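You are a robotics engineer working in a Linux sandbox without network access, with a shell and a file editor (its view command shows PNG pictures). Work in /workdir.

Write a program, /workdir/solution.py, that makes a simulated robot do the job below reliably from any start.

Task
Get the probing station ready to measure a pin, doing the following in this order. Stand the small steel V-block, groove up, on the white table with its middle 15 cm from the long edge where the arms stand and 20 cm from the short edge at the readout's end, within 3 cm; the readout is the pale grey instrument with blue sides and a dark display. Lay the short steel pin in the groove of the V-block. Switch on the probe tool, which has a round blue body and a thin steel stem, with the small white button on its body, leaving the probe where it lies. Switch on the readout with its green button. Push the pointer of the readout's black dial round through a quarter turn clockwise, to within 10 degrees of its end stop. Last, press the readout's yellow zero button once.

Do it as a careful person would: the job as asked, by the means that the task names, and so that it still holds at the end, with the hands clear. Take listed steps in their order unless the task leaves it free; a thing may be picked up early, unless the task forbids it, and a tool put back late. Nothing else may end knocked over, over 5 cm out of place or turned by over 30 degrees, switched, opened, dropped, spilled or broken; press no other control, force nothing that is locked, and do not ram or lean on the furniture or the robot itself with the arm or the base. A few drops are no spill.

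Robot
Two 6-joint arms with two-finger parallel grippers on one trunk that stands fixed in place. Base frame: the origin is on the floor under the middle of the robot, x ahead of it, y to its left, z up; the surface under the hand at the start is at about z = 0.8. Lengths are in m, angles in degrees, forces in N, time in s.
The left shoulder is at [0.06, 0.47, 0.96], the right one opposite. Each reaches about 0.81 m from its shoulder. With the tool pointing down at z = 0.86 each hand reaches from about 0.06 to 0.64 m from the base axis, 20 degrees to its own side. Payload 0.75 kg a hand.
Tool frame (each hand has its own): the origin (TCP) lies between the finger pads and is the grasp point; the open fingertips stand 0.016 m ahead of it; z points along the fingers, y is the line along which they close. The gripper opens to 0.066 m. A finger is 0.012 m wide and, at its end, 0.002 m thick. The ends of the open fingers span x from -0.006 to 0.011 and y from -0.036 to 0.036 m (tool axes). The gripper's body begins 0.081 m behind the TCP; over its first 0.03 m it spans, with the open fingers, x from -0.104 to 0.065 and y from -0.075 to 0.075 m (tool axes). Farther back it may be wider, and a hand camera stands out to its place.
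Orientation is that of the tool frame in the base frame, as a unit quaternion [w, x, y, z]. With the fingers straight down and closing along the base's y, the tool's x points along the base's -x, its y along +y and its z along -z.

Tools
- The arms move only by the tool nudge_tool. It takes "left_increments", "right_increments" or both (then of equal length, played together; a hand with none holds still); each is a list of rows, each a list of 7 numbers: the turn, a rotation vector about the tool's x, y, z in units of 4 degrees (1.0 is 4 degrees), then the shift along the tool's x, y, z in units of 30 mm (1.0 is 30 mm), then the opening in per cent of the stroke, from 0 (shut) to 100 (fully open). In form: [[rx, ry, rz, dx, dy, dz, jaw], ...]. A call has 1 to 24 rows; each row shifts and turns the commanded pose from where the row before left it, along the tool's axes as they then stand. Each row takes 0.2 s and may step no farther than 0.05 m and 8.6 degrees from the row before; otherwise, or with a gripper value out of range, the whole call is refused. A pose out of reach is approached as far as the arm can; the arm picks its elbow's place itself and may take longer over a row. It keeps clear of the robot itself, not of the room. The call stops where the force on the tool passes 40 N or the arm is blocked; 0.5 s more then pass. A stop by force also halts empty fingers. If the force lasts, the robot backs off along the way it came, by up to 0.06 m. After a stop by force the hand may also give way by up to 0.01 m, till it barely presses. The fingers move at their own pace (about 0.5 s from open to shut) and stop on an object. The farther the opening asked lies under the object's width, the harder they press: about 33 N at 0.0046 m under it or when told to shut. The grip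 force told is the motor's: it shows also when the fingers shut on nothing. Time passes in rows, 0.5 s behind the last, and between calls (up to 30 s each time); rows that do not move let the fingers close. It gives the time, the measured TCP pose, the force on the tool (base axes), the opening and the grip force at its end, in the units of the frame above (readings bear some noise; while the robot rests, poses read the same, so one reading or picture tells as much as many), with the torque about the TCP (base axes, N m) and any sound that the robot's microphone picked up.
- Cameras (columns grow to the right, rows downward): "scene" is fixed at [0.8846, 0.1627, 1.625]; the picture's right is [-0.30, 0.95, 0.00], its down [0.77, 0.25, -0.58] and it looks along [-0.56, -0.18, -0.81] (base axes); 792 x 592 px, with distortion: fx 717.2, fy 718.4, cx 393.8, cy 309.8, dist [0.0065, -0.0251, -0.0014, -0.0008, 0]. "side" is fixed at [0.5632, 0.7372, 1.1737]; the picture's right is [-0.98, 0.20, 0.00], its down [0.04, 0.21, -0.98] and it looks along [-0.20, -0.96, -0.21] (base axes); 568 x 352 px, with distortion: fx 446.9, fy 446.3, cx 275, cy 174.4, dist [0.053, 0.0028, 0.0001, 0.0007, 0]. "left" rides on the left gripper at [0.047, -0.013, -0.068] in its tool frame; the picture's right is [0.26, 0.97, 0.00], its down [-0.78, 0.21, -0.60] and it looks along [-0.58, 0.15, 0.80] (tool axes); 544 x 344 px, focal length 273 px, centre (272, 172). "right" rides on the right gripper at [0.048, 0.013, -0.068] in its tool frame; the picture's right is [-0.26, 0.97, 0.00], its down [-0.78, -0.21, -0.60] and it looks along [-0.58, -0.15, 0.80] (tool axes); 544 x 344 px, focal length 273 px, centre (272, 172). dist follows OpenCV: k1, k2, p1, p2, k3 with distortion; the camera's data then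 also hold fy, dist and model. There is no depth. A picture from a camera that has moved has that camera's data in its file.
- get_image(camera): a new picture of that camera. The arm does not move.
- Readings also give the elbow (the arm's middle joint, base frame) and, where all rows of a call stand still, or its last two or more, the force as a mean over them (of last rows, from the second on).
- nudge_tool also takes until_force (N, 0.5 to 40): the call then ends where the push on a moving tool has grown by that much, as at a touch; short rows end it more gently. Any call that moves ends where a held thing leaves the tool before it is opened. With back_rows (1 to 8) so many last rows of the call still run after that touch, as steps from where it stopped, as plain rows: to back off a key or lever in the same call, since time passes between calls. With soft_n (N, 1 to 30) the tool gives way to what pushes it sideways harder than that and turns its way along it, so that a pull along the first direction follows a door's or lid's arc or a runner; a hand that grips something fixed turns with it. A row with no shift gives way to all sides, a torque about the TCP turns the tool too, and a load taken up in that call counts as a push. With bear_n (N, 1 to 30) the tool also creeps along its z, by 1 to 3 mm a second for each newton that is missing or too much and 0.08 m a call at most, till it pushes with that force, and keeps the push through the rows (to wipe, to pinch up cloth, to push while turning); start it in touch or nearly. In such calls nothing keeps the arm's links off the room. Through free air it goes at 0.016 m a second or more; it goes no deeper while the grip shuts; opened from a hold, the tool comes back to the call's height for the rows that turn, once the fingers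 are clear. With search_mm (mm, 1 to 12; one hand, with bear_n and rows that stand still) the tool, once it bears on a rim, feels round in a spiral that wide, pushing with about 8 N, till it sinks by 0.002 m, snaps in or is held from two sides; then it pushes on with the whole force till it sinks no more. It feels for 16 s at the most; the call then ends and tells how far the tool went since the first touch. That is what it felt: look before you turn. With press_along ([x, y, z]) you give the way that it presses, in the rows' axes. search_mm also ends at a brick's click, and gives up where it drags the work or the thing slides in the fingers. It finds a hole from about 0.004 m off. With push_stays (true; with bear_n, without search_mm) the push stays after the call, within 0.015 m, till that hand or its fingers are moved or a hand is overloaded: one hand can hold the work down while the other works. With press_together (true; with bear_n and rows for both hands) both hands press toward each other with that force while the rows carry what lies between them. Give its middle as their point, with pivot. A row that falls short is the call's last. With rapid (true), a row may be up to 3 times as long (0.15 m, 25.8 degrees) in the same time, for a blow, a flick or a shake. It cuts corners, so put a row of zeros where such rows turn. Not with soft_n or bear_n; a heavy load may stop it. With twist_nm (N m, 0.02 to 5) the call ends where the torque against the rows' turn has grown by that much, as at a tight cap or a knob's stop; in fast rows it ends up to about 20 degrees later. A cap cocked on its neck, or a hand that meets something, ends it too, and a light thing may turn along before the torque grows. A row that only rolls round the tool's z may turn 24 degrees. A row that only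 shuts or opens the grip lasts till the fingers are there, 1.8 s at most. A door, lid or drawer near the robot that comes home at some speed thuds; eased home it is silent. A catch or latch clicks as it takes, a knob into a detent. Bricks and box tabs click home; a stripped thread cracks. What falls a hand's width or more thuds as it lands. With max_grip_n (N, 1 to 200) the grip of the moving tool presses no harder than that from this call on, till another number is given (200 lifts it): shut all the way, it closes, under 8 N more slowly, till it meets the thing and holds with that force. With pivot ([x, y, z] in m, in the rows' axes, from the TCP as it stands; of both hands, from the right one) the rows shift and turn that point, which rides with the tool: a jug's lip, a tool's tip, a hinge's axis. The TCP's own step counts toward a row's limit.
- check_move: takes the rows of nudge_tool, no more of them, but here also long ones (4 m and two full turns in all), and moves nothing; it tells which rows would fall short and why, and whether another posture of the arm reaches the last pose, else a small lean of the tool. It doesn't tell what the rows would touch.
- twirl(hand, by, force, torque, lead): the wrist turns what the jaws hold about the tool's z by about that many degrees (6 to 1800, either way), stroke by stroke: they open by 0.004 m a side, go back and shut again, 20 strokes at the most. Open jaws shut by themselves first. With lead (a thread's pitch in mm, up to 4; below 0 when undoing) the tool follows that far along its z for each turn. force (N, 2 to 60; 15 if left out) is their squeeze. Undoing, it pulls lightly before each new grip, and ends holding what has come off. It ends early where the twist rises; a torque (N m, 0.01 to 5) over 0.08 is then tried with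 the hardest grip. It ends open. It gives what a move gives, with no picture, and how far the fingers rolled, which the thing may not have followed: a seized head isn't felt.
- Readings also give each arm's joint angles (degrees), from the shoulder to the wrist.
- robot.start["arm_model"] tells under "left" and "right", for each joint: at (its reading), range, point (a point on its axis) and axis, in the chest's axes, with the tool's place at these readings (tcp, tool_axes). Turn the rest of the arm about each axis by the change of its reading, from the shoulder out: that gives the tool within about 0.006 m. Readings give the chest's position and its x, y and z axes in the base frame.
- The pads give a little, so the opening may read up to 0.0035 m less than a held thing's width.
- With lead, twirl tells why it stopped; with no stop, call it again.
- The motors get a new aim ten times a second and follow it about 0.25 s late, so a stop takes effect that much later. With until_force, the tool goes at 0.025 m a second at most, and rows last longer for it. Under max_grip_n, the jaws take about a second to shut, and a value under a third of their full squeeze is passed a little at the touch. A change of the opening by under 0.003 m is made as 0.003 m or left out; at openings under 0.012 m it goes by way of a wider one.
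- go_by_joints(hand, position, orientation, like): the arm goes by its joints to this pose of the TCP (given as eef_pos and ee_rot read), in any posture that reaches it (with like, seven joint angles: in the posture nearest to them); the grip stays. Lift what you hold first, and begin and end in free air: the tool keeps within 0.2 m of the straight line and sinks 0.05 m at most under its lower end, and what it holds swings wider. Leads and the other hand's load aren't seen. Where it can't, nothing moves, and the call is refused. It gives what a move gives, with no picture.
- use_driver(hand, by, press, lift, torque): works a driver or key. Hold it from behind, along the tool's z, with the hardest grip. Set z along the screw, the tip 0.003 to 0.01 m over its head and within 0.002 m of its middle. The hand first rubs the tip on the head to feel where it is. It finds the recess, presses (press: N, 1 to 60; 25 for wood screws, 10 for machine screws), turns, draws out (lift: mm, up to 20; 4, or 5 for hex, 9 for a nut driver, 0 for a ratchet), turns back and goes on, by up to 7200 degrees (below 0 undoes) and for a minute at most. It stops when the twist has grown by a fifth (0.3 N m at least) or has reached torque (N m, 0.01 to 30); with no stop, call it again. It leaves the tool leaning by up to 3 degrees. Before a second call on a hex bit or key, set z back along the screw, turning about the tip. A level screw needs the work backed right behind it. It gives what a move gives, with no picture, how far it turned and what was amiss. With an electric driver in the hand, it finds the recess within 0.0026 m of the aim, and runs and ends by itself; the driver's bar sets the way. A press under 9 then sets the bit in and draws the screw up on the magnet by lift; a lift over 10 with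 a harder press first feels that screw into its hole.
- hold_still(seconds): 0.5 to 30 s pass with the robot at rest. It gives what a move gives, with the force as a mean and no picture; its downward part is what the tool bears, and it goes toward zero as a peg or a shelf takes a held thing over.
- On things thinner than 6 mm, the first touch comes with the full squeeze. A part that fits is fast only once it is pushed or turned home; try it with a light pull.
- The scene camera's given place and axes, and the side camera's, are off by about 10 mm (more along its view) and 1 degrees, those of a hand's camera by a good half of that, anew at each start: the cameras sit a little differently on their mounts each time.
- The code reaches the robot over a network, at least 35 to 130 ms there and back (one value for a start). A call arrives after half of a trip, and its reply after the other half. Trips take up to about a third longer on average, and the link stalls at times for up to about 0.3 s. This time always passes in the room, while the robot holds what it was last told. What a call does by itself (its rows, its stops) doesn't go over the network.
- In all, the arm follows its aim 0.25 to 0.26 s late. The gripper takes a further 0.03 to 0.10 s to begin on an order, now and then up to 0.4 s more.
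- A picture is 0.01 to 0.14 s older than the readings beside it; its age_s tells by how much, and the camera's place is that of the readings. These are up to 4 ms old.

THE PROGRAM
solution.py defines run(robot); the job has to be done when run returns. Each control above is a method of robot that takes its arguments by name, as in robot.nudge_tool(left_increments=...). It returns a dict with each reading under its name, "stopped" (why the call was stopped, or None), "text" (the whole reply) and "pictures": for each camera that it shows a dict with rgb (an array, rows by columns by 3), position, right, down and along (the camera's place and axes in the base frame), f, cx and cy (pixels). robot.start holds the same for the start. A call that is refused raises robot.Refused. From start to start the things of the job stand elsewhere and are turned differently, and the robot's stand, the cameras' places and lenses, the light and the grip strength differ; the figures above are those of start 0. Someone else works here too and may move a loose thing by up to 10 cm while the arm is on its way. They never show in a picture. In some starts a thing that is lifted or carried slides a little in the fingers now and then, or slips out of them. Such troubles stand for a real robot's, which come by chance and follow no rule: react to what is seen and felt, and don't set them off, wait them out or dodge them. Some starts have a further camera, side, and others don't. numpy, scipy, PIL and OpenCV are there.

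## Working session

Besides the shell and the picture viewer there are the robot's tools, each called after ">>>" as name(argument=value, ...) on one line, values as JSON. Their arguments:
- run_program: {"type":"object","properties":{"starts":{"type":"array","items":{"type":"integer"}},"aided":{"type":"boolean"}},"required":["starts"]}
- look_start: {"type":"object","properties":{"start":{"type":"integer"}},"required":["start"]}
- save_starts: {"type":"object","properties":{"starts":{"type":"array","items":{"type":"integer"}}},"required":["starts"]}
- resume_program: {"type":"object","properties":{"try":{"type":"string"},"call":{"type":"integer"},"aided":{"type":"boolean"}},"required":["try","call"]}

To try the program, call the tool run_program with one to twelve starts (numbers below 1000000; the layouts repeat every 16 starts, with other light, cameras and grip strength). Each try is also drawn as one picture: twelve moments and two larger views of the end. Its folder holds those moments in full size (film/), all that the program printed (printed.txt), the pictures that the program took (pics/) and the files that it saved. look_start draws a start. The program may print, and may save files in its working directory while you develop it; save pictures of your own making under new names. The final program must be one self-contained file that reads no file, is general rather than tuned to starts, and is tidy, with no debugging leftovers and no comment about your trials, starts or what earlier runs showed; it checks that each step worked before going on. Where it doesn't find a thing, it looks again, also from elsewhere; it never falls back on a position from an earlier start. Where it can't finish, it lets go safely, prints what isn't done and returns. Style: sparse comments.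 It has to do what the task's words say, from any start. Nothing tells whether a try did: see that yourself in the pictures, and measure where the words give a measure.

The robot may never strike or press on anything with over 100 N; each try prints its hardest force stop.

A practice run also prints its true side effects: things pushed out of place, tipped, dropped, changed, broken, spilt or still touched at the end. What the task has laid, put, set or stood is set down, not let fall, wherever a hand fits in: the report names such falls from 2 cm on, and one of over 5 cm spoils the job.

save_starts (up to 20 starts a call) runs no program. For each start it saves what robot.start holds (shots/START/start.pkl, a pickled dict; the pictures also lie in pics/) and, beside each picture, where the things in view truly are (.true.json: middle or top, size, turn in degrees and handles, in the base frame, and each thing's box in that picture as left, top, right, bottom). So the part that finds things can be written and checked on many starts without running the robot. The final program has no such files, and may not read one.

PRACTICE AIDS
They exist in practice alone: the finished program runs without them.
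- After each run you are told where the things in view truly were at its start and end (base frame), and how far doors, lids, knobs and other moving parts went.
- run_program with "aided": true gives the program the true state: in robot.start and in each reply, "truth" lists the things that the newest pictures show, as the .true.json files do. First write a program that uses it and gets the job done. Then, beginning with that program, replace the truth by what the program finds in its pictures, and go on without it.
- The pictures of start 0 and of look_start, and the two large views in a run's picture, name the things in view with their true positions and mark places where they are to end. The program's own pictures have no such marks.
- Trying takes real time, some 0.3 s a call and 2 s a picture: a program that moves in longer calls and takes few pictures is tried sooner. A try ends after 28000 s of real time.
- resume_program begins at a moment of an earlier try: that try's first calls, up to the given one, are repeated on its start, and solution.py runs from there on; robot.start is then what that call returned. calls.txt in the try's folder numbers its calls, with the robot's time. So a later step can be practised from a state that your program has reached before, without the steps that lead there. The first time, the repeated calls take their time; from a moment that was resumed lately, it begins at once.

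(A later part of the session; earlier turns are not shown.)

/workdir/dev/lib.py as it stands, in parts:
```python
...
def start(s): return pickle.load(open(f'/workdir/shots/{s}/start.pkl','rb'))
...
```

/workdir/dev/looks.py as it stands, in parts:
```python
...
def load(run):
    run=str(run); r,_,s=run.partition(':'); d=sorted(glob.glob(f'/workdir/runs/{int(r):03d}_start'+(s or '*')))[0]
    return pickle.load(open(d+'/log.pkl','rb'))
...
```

```bash
cd /workdir && sed -n 1030,1365p solution.py
```

```text
        for distance, radius, slack in ((0.18, 0.06, 0.04), (0.12, 0.02, 0.015)):
            view = self.hover(move.hand, thing, attitude(yaw + move.turn, move.tilt), move.way, distance)
            seen = measure(view, thing, radius)
            if seen is None:
                return measure(view, thing, 0.15), False
            turned = wrap(seen[2] - yaw, np.pi)
            if gap(seen, thing) > slack or abs(turned) > 0.3:
                return seen, False
            yaw += turned
            thing = np.r_[seen[:2], yaw, seen[3:]]
        return thing, True

    def carry(self, hand, p, R, width, within=0.01):
        """Moves a held thing; tells whether it is still held."""
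        for _ in range(4):
            hand.line(p, R, 0.06)
            if not self.holding(hand, width) or np.linalg.norm(hand.p - p) < within:
                break
        return self.holding(hand, width)

    def back_off(self, hand, distance=0.05):
        hand.line(hand.within_reach(hand.p + distance * UP, hand.R, 0.585), speed=0.06)

    def under(self, move):
        """The place of a thing that was in the fingers."""
        p, R = move.hand.p, move.hand.R
        return np.r_[(p + R @ move.way.point)[:2], np.arctan2(-R[0, 1], R[1, 1]) - move.turn, 0, 0, 0]

    def move_block(self, move):
        """Carries the block; where the arm is too far out to lift it, slides it."""
        hand, way = move.hand, move.way
        R, end = attitude(self.block[2] + move.turn, move.tilt), attitude(move.heading, move.tilt)
        p = stance(self.block, R, way.point, TABLE + self.block[3] + way.height)
        hand.reach(p + 0.032 * UP, R, 0.05, 0.003)
        hand.line(p, R, 0.04)
        if hand.p[2] < p[2] + 0.008:
            hand.reach(p, R, 0.04, 0.003)
            hand.grip(0)
        if self.holding(hand, move.width):
            route = np.linspace(np.r_[self.block[:2], TABLE], move.target, 12) + 0.012 * UP
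            crowded = self.cluttered(route[:, None] + circle([0, 0, 0], 0.035, 12)[:, 0]).mean() > 0.03
            lift, level = 0.05 if crowded else 0.03, hand.p[2]
            p = np.r_[stance(move.target, end, way.point, 0)[:2], level]
            if way is BLOCK_HANDLING and gap(hand.p, hand.kin.shoulder) < LIFT_REACH:
                hand.line(hand.p + lift * UP, R, 0.06)
            if hand.p[2] < level + 0.007:
                hand.relax()
                lift = 0.002
            if self.holding(hand, move.width) and self.carry(hand, p + lift * UP, end, move.width, 0.014):
                hand.lower(p + min(lift, 0.006) * UP, end, 0.035)
        else:
            self.fumbles.append((move, self.block[2] + move.turn))
        self.block = self.under(move)
        hand.grip(OPEN)
        self.back_off(hand, 0.035)

    def view_block(self, hand, R, distance):
        """Measures the block from close by; gives the picture if the block was there."""
        view = self.hover(hand, self.block, R, BLOCK_HANDLING, distance)
        seen = measure_block(view, self.block, 0.04)
        self.block = self.search("V-block", self.spot_block) if seen is None else seen
        return None if seen is None else view

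    def block_stands(self, slack):
        """Whether the block is in its place, and turned so that a hand can bring the pin."""
        return gap(self.block, self.goal) < slack and (self.pin is None or self.plan_pin(self.pin))

    def stand_block(self, slack=0.012):
        """Each arm reads places a little differently, so the one that measured the table is the judge."""
        for attempt in range(16):
            pose = self.easy_pose([self.surveyor], self.goal + 0.07 * UP)
            judged = gap(self.block, self.goal) < 0.045 and self.view_block(*pose, 0.15 + 0.02 * (attempt % 3))
            if judged and self.block_stands(slack):
                return
            move, was = self.plan_block(), self.block
            self.block, ready = self.inspect(move, was, measure_block)
            if not (ready or self.reachable(self.block, BLOCK_DRAGGING)):
                self.misses.append(was)
                self.block = self.search("V-block", self.spot_block)
            if ready:
                if judged and gap(self.block, was) < 0.035:
                    move = move._replace(target=move.target + np.r_[(self.block - was)[:2], 0])
                self.move_block(move)
        raise Failed("the V-block did not get to its place")

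    def take_pin(self, move):
        hand, way = move.hand, move.way
        R = attitude(self.pin[2] + move.turn, move.tilt)
        hand.grip(way.opening)
        hand.reach(stance(self.pin, R, way.point, TABLE + 0.018), R, 0.04, 0.003)
        hand.lower(stance(self.pin, R, way.point, TABLE + 0.008), R, 0.035)
        hand.grip(0)
        return self.holding(hand, move.width) and self.carry(hand, hand.p + 0.042 * UP, R, move.width)

    def put_pin(self, move):
        """Lays the held pin in the groove, or back on the table if the block is no longer in its place."""
        hand, way = move.hand, move.way
        R = attitude(move.heading, move.tilt)
        held = way.point + list(product((-0.026, 0.026), (-0.004, 0.004), (-0.006, 0.003)))
        for short in (0.012, 0.0, 0.024):
            p = stance(self.block, R, way.point, TABLE + 0.049) - short * heading(move.heading)
            if not self.carry(hand, p, R, move.width, 0.005):
                return
            view = self.hide_readout(hand.look())
            view.hide(hand.p + held @ hand.R.T, 2)
            seen = remeasure_block(view, self.block)
            if seen is not None:
                break
        else:
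            R = attitude(self.pin[2] + move.turn, move.tilt)
            if self.carry(hand, stance(self.pin, R, way.point, TABLE + 0.045), R, move.width):
                hand.lower(stance(self.pin, R, way.point, TABLE + 0.012), R, 0.035)
            return
        self.block = seen
        R = attitude(move.heading + wrap(seen[2] - move.heading, np.pi), move.tilt)
        p = stance(seen, R, way.point, TABLE + seen[3] + APEX + 0.009)
        if self.carry(hand, p + 0.016 * UP, R, move.width, 0.002):
            hand.line(p, R, 0.02)

    def view_groove(self, move, distance):
        return move and self.view_block(move.hand, attitude(move.heading, move.tilt), distance)

    def pin_laid(self):
        for distance in (0.145, 0.13, 0.17):
            view = self.view_groove(self.plan_pin(self.block), distance)
            if view and pin_in_groove(view, self.block):
                return True
        return False

    def lay_pin(self):
        for attempt in range(16):
            if self.pin is None:
                if self.released is not None and self.pin_laid():
                    return
                self.pin = self.search("pin", self.spot_pin)
            if not self.block_stands(0.035):
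                self.stand_block()
            move, was = self.plan_pin(self.pin), self.pin
            if not (self.view_groove(move, 0.145 + 0.02 * (attempt % 3)) and self.block_stands(0.035)):
                continue
            self.pin, ready = self.inspect(move, was, lambda view, *at: measure_pin(self.hide_steel(view), *at))
            if not ready:
                if not self.reachable(self.pin, PIN_HANDLING):
                    self.misses.append(was)
                    self.pin = None
                continue
            if self.take_pin(move):
                self.put_pin(move)
            else:
                self.fumbles.append((move, self.pin[2] + move.turn))
            self.pin = self.under(move)
            move.hand.grip(0.014)
            self.back_off(move.hand, 0.03)
            if gap(self.pin, self.block) < 0.04:
                self.pin, self.released = None, self.pin
        raise Failed("the pin did not get into the groove")

    def lay_pin_or_free_it(self):
        """A pin that has fallen against the block is neither seen nor gripped, so the block then goes aside."""
        def cost(spot):
            crowding = self.cluttered(spot + circle(0.012 * UP, 0.04, 12)[:, 0]).sum()
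            effort = self.options(self.block, spot, BLOCK_HANDLING)[0].min()
            return effort + 5 * crowding - 200 * gap(spot, self.released)

        try:
            self.lay_pin()
        except Failed:
            if self.released is None:
                raise
            goal, self.goal = self.goal, min(circle(self.goal, 0.075, 12)[:, 0], key=cost)
            self.pin, self.misses = None, []
            self.stand_block(0.025)
            self.lay_pin()
            self.goal = goal

    def keep_block(self):
        """Checks from afar that the block has stayed in its place, and puts things right if it has not."""
        self.park()
        for score, *place in scan(self.hide_readout(self.overview()), block_outline, self.goal, 0.02):
            if score > 0.25 and gap(place, self.goal) < 0.018:
                return
        self.stand_block(0.018)
        self.lay_pin()

    # Controls

    def press(self, hand, R, point, corner):
        """Presses a button once with the shut fingers; tells whether it clicked."""
        hand.grip(0)
        p = point - R @ corner
        hand.reach(p + 0.012 * UP, R, 0.05)
        hand.heard = ""
        for depth in np.arange(0.001, 0.017, 0.003):
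            hand.line(p - depth * UP, R, 0.015)
            if "click" in hand.heard:
                break
        hand.line(p + 0.025 * UP, R, 0.06)
        return "click" in hand.heard

    def switch_probe(self):
        blank = None
        for _ in range(10):
            if self.probe is None:
                self.probe = self.search("probe", self.spot_probe)
            hand, R = self.easy_pose(self.hands, self.probe)
            for distance, radius in ((0.19, 0.14), (0.125, 0.03)):
                was, view = self.probe, self.look_at(hand, R, self.probe, distance)
                score, self.probe = find_probe(view, was, radius)
                if score < 0.42:
                    self.misses.append(was)
                    self.probe = None
                    break
            else:
                figures = probe_figures(view, self.probe, self.panel[2])
                if blank is not None and figures > np.clip(2.5 * blank, 0.008, 0.02):
                    return
                if gap(self.probe, was) < 0.015:
                    self.press(hand, R, self.probe, NOSE)
                    blank = figures
        raise Failed("the probe did not switch on")

    def on_panel(self, point):
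        return about_z(self.panel[2]) @ point + [*self.panel[:2], PANEL + self.panel[3]]

    def face_panel(self):
        """Picks the hand and its attitude: fingers low and flat, the camera over them."""
        poses = []
        for hand, turn, tilt, roll in product(self.hands, np.radians(np.arange(-40, 41, 5)),
                                              np.radians(np.arange(34, 59, 4)), (8, 15, 25)):
            R = attitude(self.panel[2] + turn, tilt, np.radians(180 + roll))
            spots = [self.on_panel(at) - R @ HEEL for at in (GREEN, np.array([-0.01, -0.01, 0.01]))]
            cost = max(strain(hand, p, R) for p in spots) + 2 * tilt ** 2 + (turn / 0.45) ** 2 + ((roll - 8) / 20) ** 2
            poses.append((cost, hand, R, spots))
        for cost, hand, R, spots in sorted(poses, key=lambda pose: pose[0])[:150]:
            joints = [hand.kin.solve(p, R) for p in spots]
            if all(q is not None and abs(q[5]) < 2.9 for q in joints) and joints[0][5] * joints[1][5] > 0:
                return hand, R
        raise Failed("the readout is out of reach")

    def view_panel(self, control):
        """Measures the readout anew, with the shut fingers near a control; gives the picture."""
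        hand, R = self.stand
        for attempt in range(6):
            if attempt in (3, 5):
                self.panel = self.search("readout", self.spot_panel)
            if attempt or not self.panel[3]:
                view = self.look_at(hand, R, self.on_panel(YELLOW), 0.2 + 0.02 * attempt, 0)
                score, *place = find_panel(view, self.panel, 0.2)
                seen = measure_panel(view, np.r_[place, 0, 0, 0]) if score > 0.5 else None
                if seen is None:
                    continue
                self.panel = seen
            view = self.look_at(hand, R, self.on_panel(0.6 * control + 0.4 * YELLOW), 0.14 + 0.004 * attempt, 0)
            seen = measure_panel(view, self.panel)
            if seen is not None:
                self.panel = seen
                return view
        raise Failed("the readout's controls were not found")

    def press_panel(self, button):
        self.view_panel(button)
        return self.press(*self.stand, self.on_panel(button), HEEL)

    def switch_readout(self):
        self.stand = self.face_panel()
        for _ in range(4):
            self.press_panel(GREEN)
            if display_lit(self.look_at(*self.stand, self.on_panel([-0.05, 0.04, 0]), 0.2), self.panel):
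                return
        raise Failed("the readout did not light up")

    def push_dial(self, hand, R, angle):
        """Pushes the tail of the pointer round with the flat of the right finger, as hard as it takes."""
        hand.grip(OPEN)
        nose = NOSE + [0, hand.opening / 2, 0]
        slant = wrap(self.panel[2] - np.arctan2(R[1, 2], R[0, 2])) + 0.1
        angles, path, normals = np.arange(angle - 0.15, np.radians(105), 0.02), [], []
        for turned in angles:
            overlap = 0.006 + 0.014 * max(slant - turned, 0)
            path.append(self.on_panel(about_z(-turned) @ TAIL + overlap * heading(-max(slant, turned))))
            normals.append(heading(self.panel[2] - max(slant, turned) + np.pi / 2))
        path = np.array(path) - R @ nose
        hand.reach(path[0] - 0.009 * normals[0] + 0.02 * UP, R, 0.05, 0.003)
        hand.reach(path[0] - 0.009 * normals[0], R, 0.03, 0.003)
        force, at = np.zeros(3), 0
        for _ in range(40):
            aim = path[min(at + 10, len(path) - 1)]
            hand.push(aim, R, force)
            now = hand.p + (hand.R - R) @ nose
            at = (((path - now) * normals).sum(1)[:-1] < 0).sum()
            force += 400 * (aim - now) * [1, 1, 0]
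            if angles[at] > np.radians(86) or np.linalg.norm(force) > (13 if angles[at] < np.radians(72) else 7):
                break
        hand.relax()
        hand.line(hand.p - 0.006 * heading(self.panel[2]), R, 0.03)
        hand.line(hand.p + 0.03 * UP, R, 0.05)

    def turn_dial(self):
        for _ in range(8):
            angle = dial_angle(self.view_panel(0.02 * UP), self.panel)
            if angle is None:
                continue
            if angle > np.radians(84):
                return
            self.push_dial(*self.stand, angle)
        raise Failed("the dial did not get to its end stop")

    def zero(self):
        if not any(self.press_panel(YELLOW) for _ in range(4)):
            raise Failed("the zero button did not click")

    def leave(self):
        for hand in self.busy:
            if hand.jaw == 0 and hand.opening > 0.003:
                hand.lower(hand.p, hand.R, 0.08)
                hand.grip(hand.opening + 0.012)
        self.park()


def run(robot):
    job = Job(robot)
    steps = [("find the V-block and its place", job.survey), ("stand the V-block there", job.stand_block),
             ("lay the pin in the groove", job.lay_pin_or_free_it), ("check the V-block's place", job.keep_block),
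             ("switch on the probe", job.switch_probe), ("switch on the readout", job.switch_readout),
             ("turn the dial", job.turn_dial), ("press the zero button", job.zero),
             ("check the V-block's place at the end", job.keep_block)]
    try:
        while steps:
            steps[0][1]()
            steps.pop(0)
    except Exception as reason:
        print(f"Stopped: {reason}. Not done: {', '.join(name for name, _ in steps)}.")
    try:
        job.leave()
    except Exception as reason:
        print(f"An arm is not back in its resting place: {reason}.")
```

```bash
cd /workdir && cp solution.py /tmp/solution_final.py && cp solution.py dev/solution_final.py && sed -n 1,245p solution.py && sed -n 700,840p solution.py && python3 -c "
import json;print(json.load(open('shots/0/pics/000_scene.true.json'))['things'][:3])"; for d in runs/027_start101[45] runs/028_*; do echo $d $(tail -1 $d/calls.txt); done; ls dev
```

```text
"""Gets the probing station ready: V-block, pin, probe, then the readout's switch, dial and zero button."""
import copy
from collections import namedtuple
from itertools import chain, product

import cv2
import numpy as np
from scipy.spatial.transform import Rotation

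UP = np.array([0.0, 0.0, 1.0])
TIP, WRIST = 0.016, 0.2
OPEN = 0.066


class Failed(Exception):
    pass


def rot(vector):
    return cv2.Rodrigues(np.asarray(vector, float))[0]


def rotvec(R):
    return Rotation.from_matrix(R).as_rotvec()


def about_z(angle):
    return rot(UP * angle)


def heading(angle):
    return np.array([np.cos(angle), np.sin(angle), 0.0])


def wrap(angle, period=2 * np.pi):
    return (angle + period / 2) % period - period / 2


def attitude(yaw, tilt=0.0, roll=0.0):
    """Fingers down, leaning toward `yaw` by `tilt`, then rolled about themselves."""
    return about_z(yaw) @ rot([0, -tilt, 0]) @ np.diag([-1.0, 1.0, -1.0]) @ about_z(roll)


class Kinematics:
    JOINTS = [0, 1, 3, 4, 5, 6]

    def __init__(self, start, side):
        model, chest = start["arm_model"][side], np.array(start["chest position"])
        self.q0 = np.radians(model["at"])[self.JOINTS]
        self.limits = np.radians(model["range"])[self.JOINTS]
        self.points = np.array(model["point"])[self.JOINTS] + chest
        self.axes = np.array(model["axis"])[self.JOINTS]
        self.axes /= np.linalg.norm(self.axes, axis=1)[:, None]
        self.p0 = np.array(model["tcp"]) + chest
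        self.R0 = Rotation.from_matrix(np.array(model["tool_axes"]).T).as_matrix()
        self.shoulder = self.points[1]

    def forward(self, q, jacobian=False):
        R, t, axes, points = np.eye(3), np.zeros(3), [], []
        for axis, point, angle in zip(self.axes, self.points, q - self.q0):
            axes.append(R @ axis)
            points.append(R @ point + t)
            turn = rot(axis * angle)
            t, R = t + R @ (point - turn @ point), R @ turn
        p = R @ self.p0 + t
        if not jacobian:
            return p, R @ self.R0
        axes = np.array(axes)
        return p, R @ self.R0, np.vstack([np.cross(axes, p - np.array(points)).T, axes.T])

    def inverse(self, p, R, q):
        """Joints near q for the pose, and what is left of the distance to it."""
        q = q.copy()
        for _ in range(40):
            at, turned, J = self.forward(q, True)
            error = np.r_[p - at, 0.2 * rotvec(R @ turned.T)]
            if np.linalg.norm(error) < 2e-5:
                break
            J[3:] *= 0.2
            step = np.linalg.solve(J.T @ J + 1e-5 * np.eye(6), J.T @ error)
            q = np.clip(q + step * min(1.0, 0.4 / np.abs(step).max()), *self.limits.T)
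        return q, np.linalg.norm(error)

    def pitch(self, wrist):
        """The shoulder's angle, elbow up, for places of the wrist."""
        upper, fore = self.points[2] - self.shoulder, self.points[4] - self.points[2]
        out, length = np.linalg.norm(wrist - self.shoulder, axis=-1), np.linalg.norm(upper)
        bend = np.arccos(np.clip((length ** 2 + out ** 2 - fore @ fore) / (2 * length * out), -1, 1))
        lean = np.arctan2(upper @ np.cross(self.axes[1], UP), upper[2])
        return np.arccos((wrist - self.shoulder)[..., 2] / out) - bend - lean + self.q0[1]

    def solve(self, p, R):
        """Elbow-up joints for the pose, or None."""
        ahead = p - WRIST * R[:, 2] - self.shoulder
        was = self.points[4] - self.shoulder
        turn = wrap(np.arctan2(ahead[1], ahead[0]) - np.arctan2(was[1], was[0]))
        q = np.r_[self.q0[0] + turn * self.axes[0, 2], np.radians([35, 65, 0, 70, 0])]
        local = self.forward(q)[1].T @ R
        spin = np.arctan2(local[1, 0] - local[0, 1], local[0, 0] + local[1, 1])
        spin *= np.sign(self.axes[5] @ self.R0[:, 2])
        for q[5] in (spin, -np.sign(spin) * 2.8):
            found, miss = self.inverse(p, R, q)
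            if miss < 2e-4:
                return found
            if abs(spin) < 2.2:
                break
        return None


class Arm:
    """Moves one arm along joint paths, leading each joint by its friction lag."""

    GIVE = np.array([1 / 180, 1 / 180, 1 / 230, 0, 0, 0])

    def __init__(self, robot, side):
        self.robot, self.side = robot, side
        self.kin = Kinematics(robot.start, side)
        self.jaw, self.heard = 100.0, ""
        self.read(robot.start)
        self.command = self.q

    def read(self, reply):
        side = self.side
        w, x, y, z = reply[side + "_ee_rot"]
        self.p = np.array(reply[side + "_eef_pos"])
        self.R = Rotation.from_quat([x, y, z, w]).as_matrix()
        self.opening = reply[side + "_opening"]
        self.force = np.array(reply[side + "_contact_force"])
        angles = np.radians(reply[side + "_joint angles"])[Kinematics.JOINTS]
        self.q = self.kin.inverse(self.p, self.R, angles)[0]
        self.reply = reply

    def lag(self, q):
        """Reading minus command of each joint while it turns forward, and backward."""
        p, R, J = self.kin.forward(q, True)
        tool, wrist = -J[2, 1], np.linalg.norm((p - WRIST * R[:, 2] - self.kin.shoulder)[:2])
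        return np.radians([[-0.12, -0.51 + 0.83 * tool + 0.56 * wrist, 0.1, -0.1, -0.12, -0.1],
                           [0.15, 0.17 + 1.37 * tool + 3.59 * wrist, 0.72, 0.1, 0.28, 0.15]])

    def neutral(self, q):
        return q - self.lag(q).mean(0)

    def lead(self, target, at, command):
        step, (forward, backward) = target - at, self.lag(target)
        moves = np.abs(step) > np.radians([0.05, 0.08, 0.08, 0.15, 0.15, 0.3])
        return np.where(moves, target, at), np.where(moves, target - np.where(step > 0, forward, backward), command)

    def jump(self, command):
        """Commands the joints outright; tells whether the arm went all the way."""
        command = np.clip(command, *self.kin.limits.T)
        p, R = self.kin.forward(command)
        x, y, z, w = Rotation.from_matrix(R).as_quat().tolist()
        try:
            self.read(self.robot.go_by_joints(hand=self.side, position=p.tolist(), orientation=[w, x, y, z],
                                              like=np.insert(np.degrees(command), 2, 0.0).tolist()))
        except self.robot.Refused:
            return False
        self.command = self.q if self.reply["stopped"] else command
        return not self.reply["stopped"]

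    def send(self, commands):
        rows, (p, R) = [], self.kin.forward(self.command)
        for command in commands:
            p1, R1 = self.kin.forward(command)
            turn = rotvec(R.T @ R1)
            parts = int(max(np.linalg.norm(p1 - p) / 0.045, np.linalg.norm(turn) / 0.14)) + 1
            for _ in range(parts):
                rows.append((np.r_[np.degrees(turn) / 4, R.T @ (p1 - p) / 0.03] / parts).tolist() + [self.jaw])
                R = R @ rot(turn / parts)
            p = p1
        self.command = commands[-1]
        for i in range(0, len(rows), 24):
            self.read(self.robot.nudge_tool(**{self.side + "_increments": rows[i:i + 24]}))
            self.heard += self.reply["text"]
            if self.reply["stopped"]:
                self.command = self.q
                self.jump(self.neutral(self.q))
                return False
        return True

    def follow(self, path):
        at, command, commands = self.q, self.command, []
        for target in path:
            was = at
            at, command = self.lead(target, at, command)
            if not commands:
                commands.append(command - (at - was))
            commands.append(command)
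        return self.send(commands + [command])

    def line(self, p, R=None, speed=0.08):
        R = self.R if R is None else R
        turn = rotvec(self.R.T @ R)
        rows = int(max(np.linalg.norm(p - self.p) / (0.2 * speed), np.linalg.norm(turn) / 0.12)) + 1
        q, path = self.q, []
        for s in np.arange(1, rows + 1) / rows:
            q = self.kin.inverse(self.p + s * (p - self.p), self.R @ rot(s * turn), q)[0]
            path.append(q)
        return self.follow(path)

    def reach(self, p, R, speed=0.05, within=0.002):
        for _ in range(4):
            self.line(p, R, speed)
            if np.linalg.norm(self.p - p) < within:
                break
        return np.linalg.norm(self.p - p) < within + 0.004

    def travel(self, p, R):
        q = self.kin.solve(p, R)
        if q is None:
            raise Failed(f"the {self.side} arm does not reach {p.round(2)}")
        for _ in range(4):
            if self.jump(self.lead(q, self.q, self.neutral(q))[1]):
                return
            self.follow(np.linspace(self.q, q, 25)[1:13])
        raise Failed(f"the {self.side} arm is held up")

    def lower(self, p, R, past):
        """Goes down through p by small steps till something bears the hand; tells whether it did."""
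        for depth in np.arange(0, past, 0.003):
            height = self.p[2]
            self.line(p - depth * UP, R, 0.02)
            if self.p[2] > p[2] - depth + 0.0055 and self.p[2] > height - 0.001:
                self.relax()
                return True
        return False

    def push(self, p, R, force):
        """Aims at the pose and winds up the soft joints for that force."""
        q = self.kin.inverse(p, R, self.q)[0]
        torque = force @ self.kin.forward(q, True)[2][:3]
        return self.send([self.lead(q, self.q, self.neutral(q))[1] + torque * self.GIVE] * 3)

    def relax(self):
        self.send([self.neutral(self.q)] * 2)

    def grip(self, width):
        jaw = float(np.clip(100 * width / OPEN, 0, 100))
        if jaw != self.jaw:
            self.jaw = jaw
            self.send([self.command] * 4)


class View:
    """A picture with its camera."""


NOSE = np.array([0.010, 0, TIP])
HEEL = np.array([0.0, 0, TIP])
FINGER = np.array([(0.0174, 0.0166, -0.02), (0.010, 0.0015, TIP), NOSE, HEEL, (-0.0123, 0.0032, -0.02)])
BODY = np.array([(x, y, z) for x, half, z in ((0.062, 0.03, -0.068), (0.065, 0.075, -0.081), (0, 0.075, -0.081),
                                              (-0.115, 0.03, -0.096)) for y in np.linspace(-half, half, 5)])


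class Hand(Arm):
    """An arm with its camera."""

    def __init__(self, robot, side):
        super().__init__(robot, side)
        view = View(robot.start["pictures"][side])
        self.told = self.mount = (view.p - self.p) @ self.R, self.R.T @ view.R
        self.mount_share = 0.4
        self.calibrate(view)

    def calibrate(self, view):
        """Finds the camera's true mount from the outline of the open fingers."""
        view = copy.copy(view)
        view.p, view.R = self.told
        a, b, c, d, e = FINGER + [0, self.opening / 2, 0]
        edges = np.concatenate([segment(a, b, 14, 0.06), segment(c, d, 8, 0.2), segment(d, e, 14, 0.06)])
        edges = np.concatenate([edges, edges[:, ::-1] * [1, -1, 1]])
        ticks, contrast = np.arange(-0.016, 0.0161, 0.001), np.ones((len(edges), 3)) / 3
        shifts = np.array(list(product(ticks, ticks, ticks[::2]))) @ view.R.T
        x, share = fit_edges(view, lambda x: (edges - view.p - x[:3]) @ rot(x[3:]) + view.p,
                             np.r_[-best_shift(view, edges, shifts, contrast), 0, 0, 0],
                             [0.005] * 3 + [0.01] * 3, [6, 3, 2], np.zeros(6), contrast)
        if share > self.mount_share:
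            self.mount, self.mount_share = (view.p + x[:3], rot(x[3:]) @ view.R), share

    def look(self):
        view = View(self.robot.get_image(camera=self.side)["pictures"][self.side])
        if self.opening > 0.06 and self.mount_share < 0.95:
            self.calibrate(view)
        R = view.R @ self.told[1].T
        p = view.p - R @ self.told[0]
        view.p, view.R, view.pivot = p + R @ self.mount[0], R @ self.mount[1], p + R @ (NOSE + HEEL) / 2
        finger = np.r_[FINGER, 2.1 * FINGER[[0, 4]] - 1.1 * FINGER[[1, 3]]] + [0, self.opening / 2, 0]
        for side in (1, -1):
            view.hide(p + (finger * [1, side, 1]) @ R.T, 4)
        return view

    def within_reach(self, p, R, most=0.55):
        """The position, drawn in toward the shoulder as far as the arm needs."""
        out = p - WRIST * R[:, 2] - self.kin.shoulder
        room = np.sqrt(max(most ** 2 - out[2] ** 2, 0.01))
        return p - np.r_[out[:2], 0] * max(0, 1 - room / np.linalg.norm(out[:2]))

    def bearing(self, point):
        out = point[:2] - self.kin.shoulder[:2]
        return np.arctan2(out[1], out[0])

    def vantage(self, point, R, distance):
        """Where the camera has the point in the upper half of its picture, clear of the fingers."""
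        return point - R @ (self.mount[0] + distance * self.mount[1] @ [0, -0.33, 0.94])


HEADINGS = np.radians(np.arange(0, 360, 10))
TILTS = np.radians(np.arange(8, 57, 4))
CRUISE = 1.0
LIFT_REACH = 0.65
TAIL = np.array([-0.0174, -0.0046, 0.019])

# Ways to hold a thing. grips: (turn against the thing's axis as an index of HEADINGS, extra cost, width);
# point: the tool point over its middle; opening: on the way in; height, middle: of the fingertips and of the thing.
Handling = namedtuple("Handling", "grips point opening height middle")
BLOCK_HANDLING = Handling([(0, 0, BLOCK[1]), (9, 0.7, BLOCK[0]), (18, 0, BLOCK[1]), (27, 0.7, BLOCK[0])],
                          np.array([0.003, 0, 0.004]), OPEN, 0.006, 0.016)
BLOCK_DRAGGING = Handling([((turn + skew) % 36, extra + 5 + 2 * abs(skew), width)
                           for (turn, extra, width), skew in product(BLOCK_HANDLING.grips, (-1, 0, 1))],
                          np.array([-0.008, 0, 0.02]), OPEN, 0.012, 0.016)
PIN_HANDLING = Handling([(0, 0, 2 * PIN_RADIUS), (18, 0, 2 * PIN_RADIUS)],
                        np.array([0.007, 0, 0.013]), 0.028, 0.0, PIN_RADIUS)
Move = namedtuple("Move", "hand way tilt turn width heading target")


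def stance(point, R, tool_point, height):
    """The TCP that has the tool point over the point, and the lowest fingertip corner at the height."""
    p = np.r_[point[:2], 0] - R @ tool_point
    p[..., 2] = height - np.minimum((R @ NOSE)[..., 2], (R @ HEEL)[..., 2])
    return p


def gap(a, b):
    """The distance between two places, seen from above."""
    return np.hypot(a[0] - b[0], a[1] - b[1])


def strain(hand, p, R):
    """A cost that grows as the arm nears full stretch."""
    wrist = p - WRIST * R[..., 2]
    out = np.linalg.norm(wrist - hand.kin.shoulder, axis=-1)
    beyond = (out > 0.595) | (out < 0.2) | (hand.kin.pitch(wrist) > hand.kin.limits[1, 1] - 0.035)
    return (np.maximum(out - 0.53, 0) / 0.02) ** 2 + 1000.0 * beyond


class Job:
    def __init__(self, robot):
        self.robot = robot
        self.hands = [Hand(robot, "left"), Hand(robot, "right")]
        self.busy = list(self.hands)
        self.shift = np.zeros(3)
        self.panel = self.block = self.pin = self.probe = None
        self.surveyor = self.goal = self.stand = self.released = None
        self.misses, self.fumbles = [], []

    # Moving about

    def rise(self, hand):
        if hand.p[2] < CRUISE - 0.02:
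            hand.line(hand.within_reach(hand.p + 0.04 * UP, hand.R, 0.585), speed=0.08)
            hand.line(hand.within_reach(np.r_[hand.p[:2], max(CRUISE, hand.p[2])], hand.R), speed=0.15)

    def park(self, but=None):
        for hand in [h for h in self.busy if h is not but]:
            self.rise(hand)
            hand.travel(hand.kin.shoulder + [0.22, 0, 0.18], attitude(0))
            self.busy.remove(hand)

    def bring(self, hand, p, R, opening=OPEN):
        """Takes the empty hand to a pose, from above unless it is near already."""
        self.park(but=hand)
        if hand not in self.busy:
            self.busy.append(hand)
        if np.linalg.norm(hand.p - p) > 0.12 or np.linalg.norm(rotvec(hand.R.T @ R)) > 0.5:
            self.rise(hand)
            hand.travel(hand.within_reach(np.r_[p[:2], max(p[2], CRUISE)], R), R)
        hand.grip(opening)
        hand.line(hand.within_reach(p, R, 0.575), R, 0.12)

    def look_at(self, hand, R, point, distance, opening=OPEN):
        self.bring(hand, hand.vantage(point, R, distance), R, opening)
        return hand.look()

    # Finding things

    def overview(self, picture=None):
[{'name': 'vee block', 'centre': [0.428, -0.11, 0.816], 'size': [0.04, 0.05, 0.032], 'yaw': 175.0, 'tilt': 0, 'foot_top_z': [0.8, 0.832], 'box': [269, 333, 317, 380]}, {'name': 'table readout end', 'top': [0.38, -0.08, 0.8], 'size': [0.4, 0.22], 'yaw': -90.0}, {'name': 'steel dowel pin', 'centre': [0.32, -0.05, 0.804], 'size': [0.008, 0.008, 0.04], 'yaw': -90.0, 'tilt': 90, 'foot_top_z': [0.799, 0.808], 'box': [354, 298, 368, 322]}]
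runs/027_start1014 134 220.2 s get_image
runs/027_start1015 141 242.5 s get_image
runs/028_start1016 129 209.6 s get_image
runs/028_start1017 135 228.4 s get_image
runs/028_start1018 162 274.8 s go_by_joints
runs/028_start1019 130 202.5 s get_image
runs/028_start1020 138 228.1 s get_image
runs/028_start1021 140 222.7 s get_image
runs/028_start1022 154 268.5 s go_by_joints
runs/028_start1023 130 204.8 s get_image
arm.py
base.py
build.sh
cam.py
dbg.py
ed.py
hand.py
job.py
lib.py
looks.py
pushes.sh
res.py
see.py
sheet.py
solution_final.py
story.py
t_cal.py
t_far.py
t_finger.py
t_fit.py
t_keep.py
t_lcd.py
t_lift.py
t_models.py
t_models2.py
t_plan.py
t_probe.py
t_probe2.py
t_scan.py
t_scene.py
t_slip.py
verify.py
x_dial.py
x_odd.py
x_slip.py
x_slip2.py
```

```bash
cd /workdir && python3 - <<'E'
import pickle,numpy as np,json
s=pickle.load(open('shots/0/start.pkl','rb'))
print(s['arm_model']['left'])
E
cat > solution.py <<'E'
# temporary, look-only
import numpy as np
from scipy.spatial.transform import Rotation as Ro
def att(yaw,tilt,roll):
    return (Ro.from_rotvec([0,0,yaw])*Ro.from_rotvec([0,-tilt,0])).as_matrix()@np.diag([-1.,1,-1])@Ro.from_rotvec([0,0,roll]).as_matrix()
def go(robot,hand,p,R):
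    x,y,z,w=Ro.from_matrix(R).as_quat().tolist()
    try:
        robot.go_by_joints(hand=hand,position=[float(v) for v in p],orientation=[w,x,y,z]); return True
    except robot.Refused as e:
        print('refused',e); return False
def run(robot):
    T={t['name']:t for t in robot.get_image(camera='scene')['truth']}
    print(list(T))
    g=np.array(T['readout power button']['centre']); y=np.array(T['readout zero button']['centre'])
    left=(g-y)/np.linalg.norm(g-y); fwd=np.array([left[1],-left[0],0]); yaw=np.arctan2(fwd[1],fwd[0])
    robot.nudge_tool(left_increments=[[0,0,0,0,0,0,100]]*3)
    for roll in (np.pi+0.26,):
        if go(robot,'left',y-0.17*fwd+[0,0,0.06],att(yaw,0.9,roll)) or go(robot,'left',y-0.17*fwd+[0,0,0.06],att(yaw,0.9,np.pi-0.3)):
            robot.get_image(camera='left')
    b=np.array(T['vee block']['centre'])
    if go(robot,'left',b+[0,0,0.13],att(-0.9,0.3,0)):
        robot.get_image(camera='left')
E
```

```text
{'at': [49.17, 2.13, 0.0, 68.64, -0.01, 109.84, 49.04], 'range': [[-175.0, 175.0], [-104.0, 70.0], [0.0, 0.0], [2.0, 178.0], [-175.0, 175.0], [-105.0, 126.0], [-175.0, 175.0]], 'point': [[0.06, 0.47, -0.048], [0.06, 0.47, 0.0], [0.06, 0.47, 0.0], [0.1062, 0.4165, 0.2976], [0.2297, 0.2737, 0.3635], [0.2914, 0.2022, 0.3964], [0.2907, 0.2031, 0.2917]], 'axis': [[0.0, 0.0, -1.0], [0.7566, 0.6539, 0.0], [0.0, 0.0, 0.0], [0.7566, 0.6539, 0.0], [-0.6174, 0.7144, -0.3294], [0.7566, 0.6539, 0.0001], [0.0068, -0.0081, 0.9999]], 'slides': [False, False, False, False, False, False, False], 'tcp': [0.2901, 0.2039, 0.1967], 'tool_axes': [[-1.0, 0.0013, 0.006], [0.0013, 1.0, 0.0081], [-0.006, 0.0081, -0.9999]]}
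```

>>> resume_program(try="028_start1020", call=138, aided=true)

```text
start 1020: the program ran to its end; ended at 237 s after 6 calls; force stops 0; side effects: none; picture: runs/029_start1020/film.png
truly, at the start (base frame, m): vee block middle [0.522, -0.111, 0.816], turned 136.0 degrees; table readout end top [0.43, -0.03, 0.8], turned -90.0 degrees; steel dowel pin middle [0.37, 0.0, 0.804], turned -90.0 degrees; probe power button middle [0.576, 0.24, 0.865], slid to -0.0 (shut 0.0, open 0.002); readout power button middle [0.697, 0.241, 0.918], slid to -0.0 (shut 0.0, open 0.002); readout mode dial middle [0.702, 0.128, 0.924], turned to 0.0 degrees (shut 0.0, open 90.0); readout zero button middle [0.697, 0.193, 0.918], slid to -0.0 (shut 0.0, open 0.002); probe roller middle [0.415, 0.24, 0.832], turned to -0.0 degrees (shut 0.0, open 360.0); marker pen middle [0.4, -0.45, 0.809], turned -90.0 degrees; masking tape middle [0.4, -0.3, 0.812], turned -90.0 degrees; probe tool middle [0.502, 0.24, 0.832], turned -90.0 degrees
truly, at the end (base frame, m): vee block middle [0.434, 0.134, 0.816], turned 148.0 degrees; table readout end top [0.43, -0.03, 0.8], turned -90.0 degrees; steel dowel pin middle [0.437, 0.138, 0.823], turned -32.0 degrees; probe power button middle [0.576, 0.239, 0.865], slid to -0.0 (shut 0.0, open 0.002); readout power button middle [0.697, 0.241, 0.918], slid to -0.0 (shut 0.0, open 0.002); readout mode dial middle [0.702, 0.128, 0.924], turned to 90.0 degrees (shut 0.0, open 90.0); readout zero button middle [0.697, 0.193, 0.918], slid to -0.0 (shut 0.0, open 0.002); probe roller middle [0.415, 0.24, 0.832], turned to 0.0 degrees (shut 0.0, open 360.0); probe tool middle [0.502, 0.24, 0.832], turned -90.0 degrees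; eraser middle [0.35, -0.12, 0.806], turned -90.0 degrees; probe readout middle [0.73, 0.17, 0.857], turned -90.0 degrees; marker pen middle [0.4, -0.45, 0.809], turned -90.0 degrees; masking tape middle [0.4, -0.3, 0.812], turned -90.0 degrees; reference ball middle [0.58, -0.25, 0.844], turned -90.0 degrees
truly, parts that move: probe power button slides from 0 (shut) to 2 (open) mm: -0 at the start, -0 to 2 on the way, -0 at the end; readout power button slides from 0 (shut) to 2 (open) mm: -0 at the start, -0 to 2 on the way, -0 at the end; readout mode dial turns from 0 (shut) to 90 (open) degrees: 0 at the start, 0 to 90 on the way, 90 at the end; readout zero button slides from 0 (shut) to 2 (open) mm: -0 at the start, -0 to 0.6 on the way, -0 at the end; probe roller turns from 0 (shut) to 360 (open) degrees: -0 at the start, -0 to -0 on the way, 0 at the end
['vee block', 'table readout end', 'steel dowel pin', 'probe power button', 'readout power button', 'readout mode dial', 'readout zero button', 'marker pen', 'masking tape', 'probe roller']
```

```bash
cd /workdir && ls runs/029_start1020/pics && python3 - <<'E'
import cv2,glob,numpy as np
P=[p for p in sorted(glob.glob('runs/029_start1020/pics/*left.png'))][-2:]
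cv2.imwrite('pics/a.png',np.hstack([cv2.imread(p) for p in P]))
E
```

```text
167_scene.json
167_scene.png
168_scene.json
168_scene.png
171_left.json
171_left.png
173_left.json
173_left.png
```

View /workdir/pics/a.png

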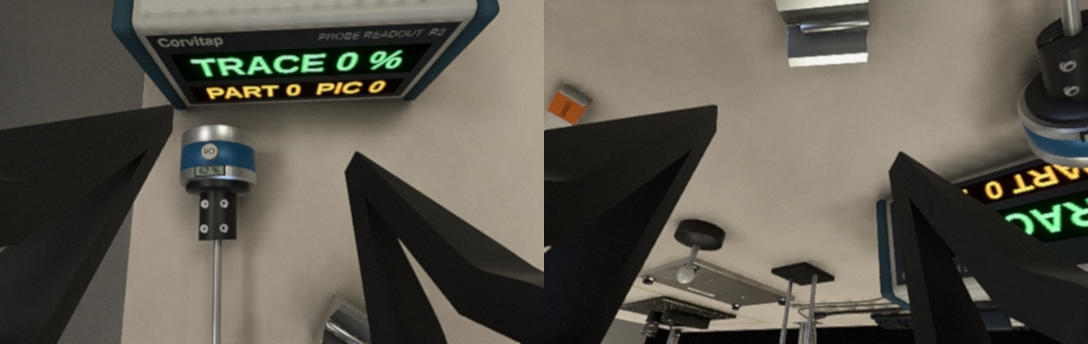

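```bash
cd /workdir && sed -i "s/if go(robot,'left',b+\[0,0,0.13\],att(-0.9,0.3,0)):/if go(robot,'left',b+[0.035,-0.045,0.11],att(-0.9,0.3,0)):/; s/^    print(list(T))//" solution.py && tail -4 solution.py
```

```text
            robot.get_image(camera='left')
    b=np.array(T['vee block']['centre'])
    if go(robot,'left',b+[0.035,-0.045,0.11],att(-0.9,0.3,0)):
        robot.get_image(camera='left')
```

>>> resume_program(try="028_start1023", call=130, aided=true)

```text
start 1023: the program ran to its end; ended at 211 s after 6 calls; force stops 0; side effects: none; picture: runs/030_start1023/film.png
truly, at the start (base frame, m): vee block middle [0.408, -0.026, 0.816], turned -132.0 degrees; table readout end top [0.38, -0.08, 0.8], turned -90.0 degrees; steel dowel pin middle [0.32, -0.05, 0.804], turned -90.0 degrees; probe power button middle [0.527, 0.19, 0.865], slid to -0.0 (shut 0.0, open 0.002); readout power button middle [0.647, 0.191, 0.918], slid to -0.0 (shut 0.0, open 0.002); readout mode dial middle [0.652, 0.078, 0.924], turned to 0.0 degrees (shut 0.0, open 90.0); readout zero button middle [0.647, 0.143, 0.918], slid to -0.0 (shut 0.0, open 0.002); probe roller middle [0.365, 0.19, 0.832], turned to -0.0 degrees (shut 0.0, open 360.0); eraser middle [0.3, -0.17, 0.806], turned -90.0 degrees; probe tool middle [0.452, 0.19, 0.832], turned -90.0 degrees; masking tape middle [0.35, -0.35, 0.812], turned -90.0 degrees
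truly, at the end (base frame, m): vee block middle [0.382, 0.08, 0.816], turned -141.0 degrees; table readout end top [0.38, -0.08, 0.8], turned -90.0 degrees; steel dowel pin middle [0.383, 0.079, 0.823], turned 155.0 degrees; probe power button middle [0.527, 0.191, 0.865], slid to -0.0 (shut 0.0, open 0.002); readout power button middle [0.647, 0.191, 0.918], slid to -0.0 (shut 0.0, open 0.002); readout mode dial middle [0.652, 0.078, 0.924], turned to 90.0 degrees (shut 0.0, open 90.0); readout zero button middle [0.647, 0.143, 0.918], slid to -0.0 (shut 0.0, open 0.002); probe roller middle [0.365, 0.19, 0.832], turned to 0.0 degrees (shut 0.0, open 360.0); probe tool middle [0.452, 0.19, 0.832], turned -90.0 degrees; eraser middle [0.3, -0.17, 0.806], turned -90.0 degrees; probe readout middle [0.68, 0.12, 0.857], turned -90.0 degrees; marker pen middle [0.35, -0.5, 0.809], turned -90.0 degrees; masking tape middle [0.35, -0.35, 0.812], turned -90.0 degrees; reference ball middle [0.53, -0.3, 0.844], turned -90.0 degrees
truly, parts that move: probe power button slides from 0 (shut) to 2 (open) mm: -0 at the start, -0 to 1.7 on the way, -0 at the end; readout power button slides from 0 (shut) to 2 (open) mm: -0 at the start, -0 to 1.8 on the way, -0 at the end; readout mode dial turns from 0 (shut) to 90 (open) degrees: 0 at the start, 0 to 90 on the way, 90 at the end; readout zero button slides from 0 (shut) to 2 (open) mm: -0 at the start, -0 to 1.8 on the way, -0 at the end; probe roller turns from 0 (shut) to 360 (open) degrees: -0 at the start, -0 to -0 on the way, 0 at the end; bench supply switch turns from 0 (shut) to 90 (open) degrees: 90 at the start, 90 to 90 on the way, 90 at the end
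```

>>> resume_program(try="028_start1022", call=154, aided=true)

```text
start 1022: the program ran to its end; ended at 274 s after 6 calls; force stops 0; side effects: none; picture: runs/031_start1022/film.png
truly, at the start (base frame, m): vee block middle [0.46, -0.142, 0.816], turned 160.0 degrees; table readout end top [0.38, -0.08, 0.8], turned -90.0 degrees; steel dowel pin middle [0.32, -0.05, 0.804], turned -90.0 degrees; probe power button middle [0.526, 0.19, 0.865], slid to -0.0 (shut 0.0, open 0.002); readout power button middle [0.647, 0.191, 0.918], slid to -0.0 (shut 0.0, open 0.002); readout mode dial middle [0.652, 0.078, 0.924], turned to 0.0 degrees (shut 0.0, open 90.0); readout zero button middle [0.647, 0.143, 0.918], slid to -0.0 (shut 0.0, open 0.002); probe roller middle [0.365, 0.19, 0.832], turned to -0.0 degrees (shut 0.0, open 360.0); marker pen middle [0.35, -0.5, 0.809], turned -90.0 degrees; masking tape middle [0.35, -0.35, 0.812], turned -90.0 degrees; probe tool middle [0.452, 0.19, 0.832], turned -90.0 degrees; reference ball middle [0.53, -0.3, 0.844], turned -90.0 degrees
truly, at the end (base frame, m): vee block middle [0.395, 0.086, 0.816], turned 159.0 degrees; table readout end top [0.38, -0.08, 0.8], turned -90.0 degrees; steel dowel pin middle [0.399, 0.097, 0.823], turned -21.0 degrees; probe power button middle [0.527, 0.189, 0.865], slid to -0.0 (shut 0.0, open 0.002); readout power button middle [0.647, 0.191, 0.918], slid to -0.0 (shut 0.0, open 0.002); readout mode dial middle [0.652, 0.078, 0.924], turned to 90.0 degrees (shut 0.0, open 90.0); readout zero button middle [0.647, 0.143, 0.918], slid to -0.0 (shut 0.0, open 0.002); probe roller middle [0.365, 0.19, 0.832], turned to -0.0 degrees (shut 0.0,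 open 360.0); probe tool middle [0.452, 0.19, 0.832], turned -90.0 degrees; probe readout middle [0.68, 0.12, 0.857], turned -90.0 degrees; eraser middle [0.3, -0.17, 0.806], turned -90.0 degrees; marker pen middle [0.35, -0.5, 0.809], turned -90.0 degrees; masking tape middle [0.35, -0.35, 0.812], turned -90.0 degrees; reference ball middle [0.53, -0.3, 0.844], turned -90.0 degrees
truly, parts that move: probe power button slides from 0 (shut) to 2 (open) mm: -0 at the start, -0 to 2 on the way, -0 at the end; readout power button slides from 0 (shut) to 2 (open) mm: -0 at the start, -0 to 1.1 on the way, -0 at the end; readout mode dial turns from 0 (shut) to 90 (open) degrees: 0 at the start, 0 to 90 on the way, 90 at the end; readout zero button slides from 0 (shut) to 2 (open) mm: -0 at the start, -0 to 1 on the way, -0 at the end; probe roller turns from 0 (shut) to 360 (open) degrees: -0 at the start, -0 to -0 on the way, -0 at the end
```

>>> resume_program(try="028_start1021", call=140, aided=true)

```text
start 1021: the program ran to its end; ended at 231 s after 6 calls; force stops 0; side effects: none; picture: runs/032_start1021/film.png
truly, at the start (base frame, m): vee block middle [0.437, -0.112, 0.816], turned -113.0 degrees; table readout end top [0.38, -0.03, 0.8], turned -90.0 degrees; steel dowel pin middle [0.32, 0.0, 0.804], turned -90.0 degrees; probe power button middle [0.526, 0.24, 0.865], slid to -0.0 (shut 0.0, open 0.002); readout power button middle [0.647, 0.241, 0.918], slid to -0.0 (shut 0.0, open 0.002); readout mode dial middle [0.652, 0.128, 0.924], turned to 0.0 degrees (shut 0.0, open 90.0); readout zero button middle [0.647, 0.193, 0.918], slid to -0.0 (shut 0.0, open 0.002); probe roller middle [0.365, 0.24, 0.832],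 turned to -0.0 degrees (shut 0.0, open 360.0); eraser middle [0.3, -0.12, 0.806], turned -90.0 degrees; probe tool middle [0.452, 0.24, 0.832], turned -90.0 degrees; masking tape middle [0.35, -0.3, 0.812], turned -90.0 degrees
truly, at the end (base frame, m): vee block middle [0.388, 0.127, 0.816], turned -119.0 degrees; table readout end top [0.38, -0.03, 0.8], turned -90.0 degrees; steel dowel pin middle [0.388, 0.127, 0.823], turned 61.0 degrees; probe power button middle [0.526, 0.24, 0.865], slid to -0.0 (shut 0.0, open 0.002); readout power button middle [0.647, 0.241, 0.918], slid to -0.0 (shut 0.0, open 0.002); readout mode dial middle [0.652, 0.128, 0.924], turned to 90.0 degrees (shut 0.0, open 90.0); readout zero button middle [0.647, 0.193, 0.918], slid to -0.0 (shut 0.0, open 0.002); probe roller middle [0.365, 0.24, 0.832], turned to 0.0 degrees (shut 0.0, open 360.0); probe tool middle [0.451, 0.24, 0.832], turned -90.0 degrees; eraser middle [0.3, -0.12, 0.806], turned -90.0 degrees; probe readout middle [0.68, 0.17, 0.857], turned -90.0 degrees; marker pen middle [0.35, -0.45, 0.809], turned -90.0 degrees; reference ball middle [0.53, -0.25, 0.844], turned -90.0 degrees; masking tape middle [0.35, -0.3, 0.812], turned -90.0 degrees
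truly, parts that move: probe power button slides from 0 (shut) to 2 (open) mm: -0 at the start, -0 to 0.8 on the way, -0 at the end; readout power button slides from 0 (shut) to 2 (open) mm: -0 at the start, -0 to 2 on the way, -0 at the end; readout mode dial turns from 0 (shut) to 90 (open) degrees: 0 at the start, 0 to 90 on the way, 90 at the end; readout zero button slides from 0 (shut) to 2 (open) mm: -0 at the start, -0 to 1.5 on the way, -0 at the end; probe roller turns from 0 (shut) to 360 (open) degrees: -0 at the start, -0 to -0 on the way, 0 at the end
```

>>> resume_program(try="028_start1019", call=130, aided=true)

```text
start 1019: the program ran to its end; ended at 209 s after 6 calls; force stops 0; side effects: none; picture: runs/033_start1019/film.png
truly, at the start (base frame, m): vee block middle [0.476, -0.017, 0.816], turned 15.0 degrees; table readout end top [0.38, -0.08, 0.8], turned -90.0 degrees; steel dowel pin middle [0.32, -0.05, 0.804], turned -90.0 degrees; probe power button middle [0.526, 0.19, 0.865], slid to -0.0 (shut 0.0, open 0.002); readout power button middle [0.647, 0.191, 0.918], slid to -0.0 (shut 0.0, open 0.002); readout mode dial middle [0.652, 0.078, 0.924], turned to 0.0 degrees (shut 0.0, open 90.0); readout zero button middle [0.647, 0.143, 0.918], slid to -0.0 (shut 0.0, open 0.002); probe roller middle [0.365, 0.19, 0.832], turned to -0.0 degrees (shut 0.0, open 360.0); marker pen middle [0.35, -0.5, 0.809], turned -90.0 degrees; masking tape middle [0.35, -0.35, 0.812], turned -90.0 degrees; probe tool middle [0.452, 0.19, 0.832], turned -90.0 degrees; reference ball middle [0.53, -0.3, 0.844], turned -90.0 degrees
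truly, at the end (base frame, m): vee block middle [0.387, 0.077, 0.816], turned 31.0 degrees; table readout end top [0.38, -0.08, 0.8], turned -90.0 degrees; steel dowel pin middle [0.387, 0.078, 0.823], turned -149.0 degrees; probe power button middle [0.526, 0.19, 0.865], slid to -0.0 (shut 0.0, open 0.002); readout power button middle [0.647, 0.191, 0.918], slid to -0.0 (shut 0.0, open 0.002); readout mode dial middle [0.652, 0.078, 0.924], turned to 90.0 degrees (shut 0.0, open 90.0); readout zero button middle [0.647, 0.143, 0.918], slid to -0.0 (shut 0.0, open 0.002); probe roller middle [0.365, 0.19, 0.832], turned to 0.0 degrees (shut 0.0, open 360.0); probe tool middle [0.451, 0.19, 0.832], turned -90.0 degrees; eraser middle [0.3, -0.17, 0.806], turned -90.0 degrees; probe readout middle [0.68, 0.12, 0.857], turned -90.0 degrees; marker pen middle [0.35, -0.5, 0.809], turned -90.0 degrees; masking tape middle [0.35, -0.35, 0.812], turned -90.0 degrees; reference ball middle [0.53, -0.3, 0.844], turned -90.0 degrees
truly, parts that move: probe power button slides from 0 (shut) to 2 (open) mm: -0 at the start, -0 to 2 on the way, -0 at the end; readout power button slides from 0 (shut) to 2 (open) mm: -0 at the start, -0 to 1.5 on the way, -0 at the end; readout mode dial turns from 0 (shut) to 90 (open) degrees: 0 at the start, 0 to 90 on the way, 90 at the end; readout zero button slides from 0 (shut) to 2 (open) mm: -0 at the start, -0 to 1.6 on the way, -0 at the end; probe roller turns from 0 (shut) to 360 (open) degrees: -0 at the start, -0 to -0 on the way, 0 at the end
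```

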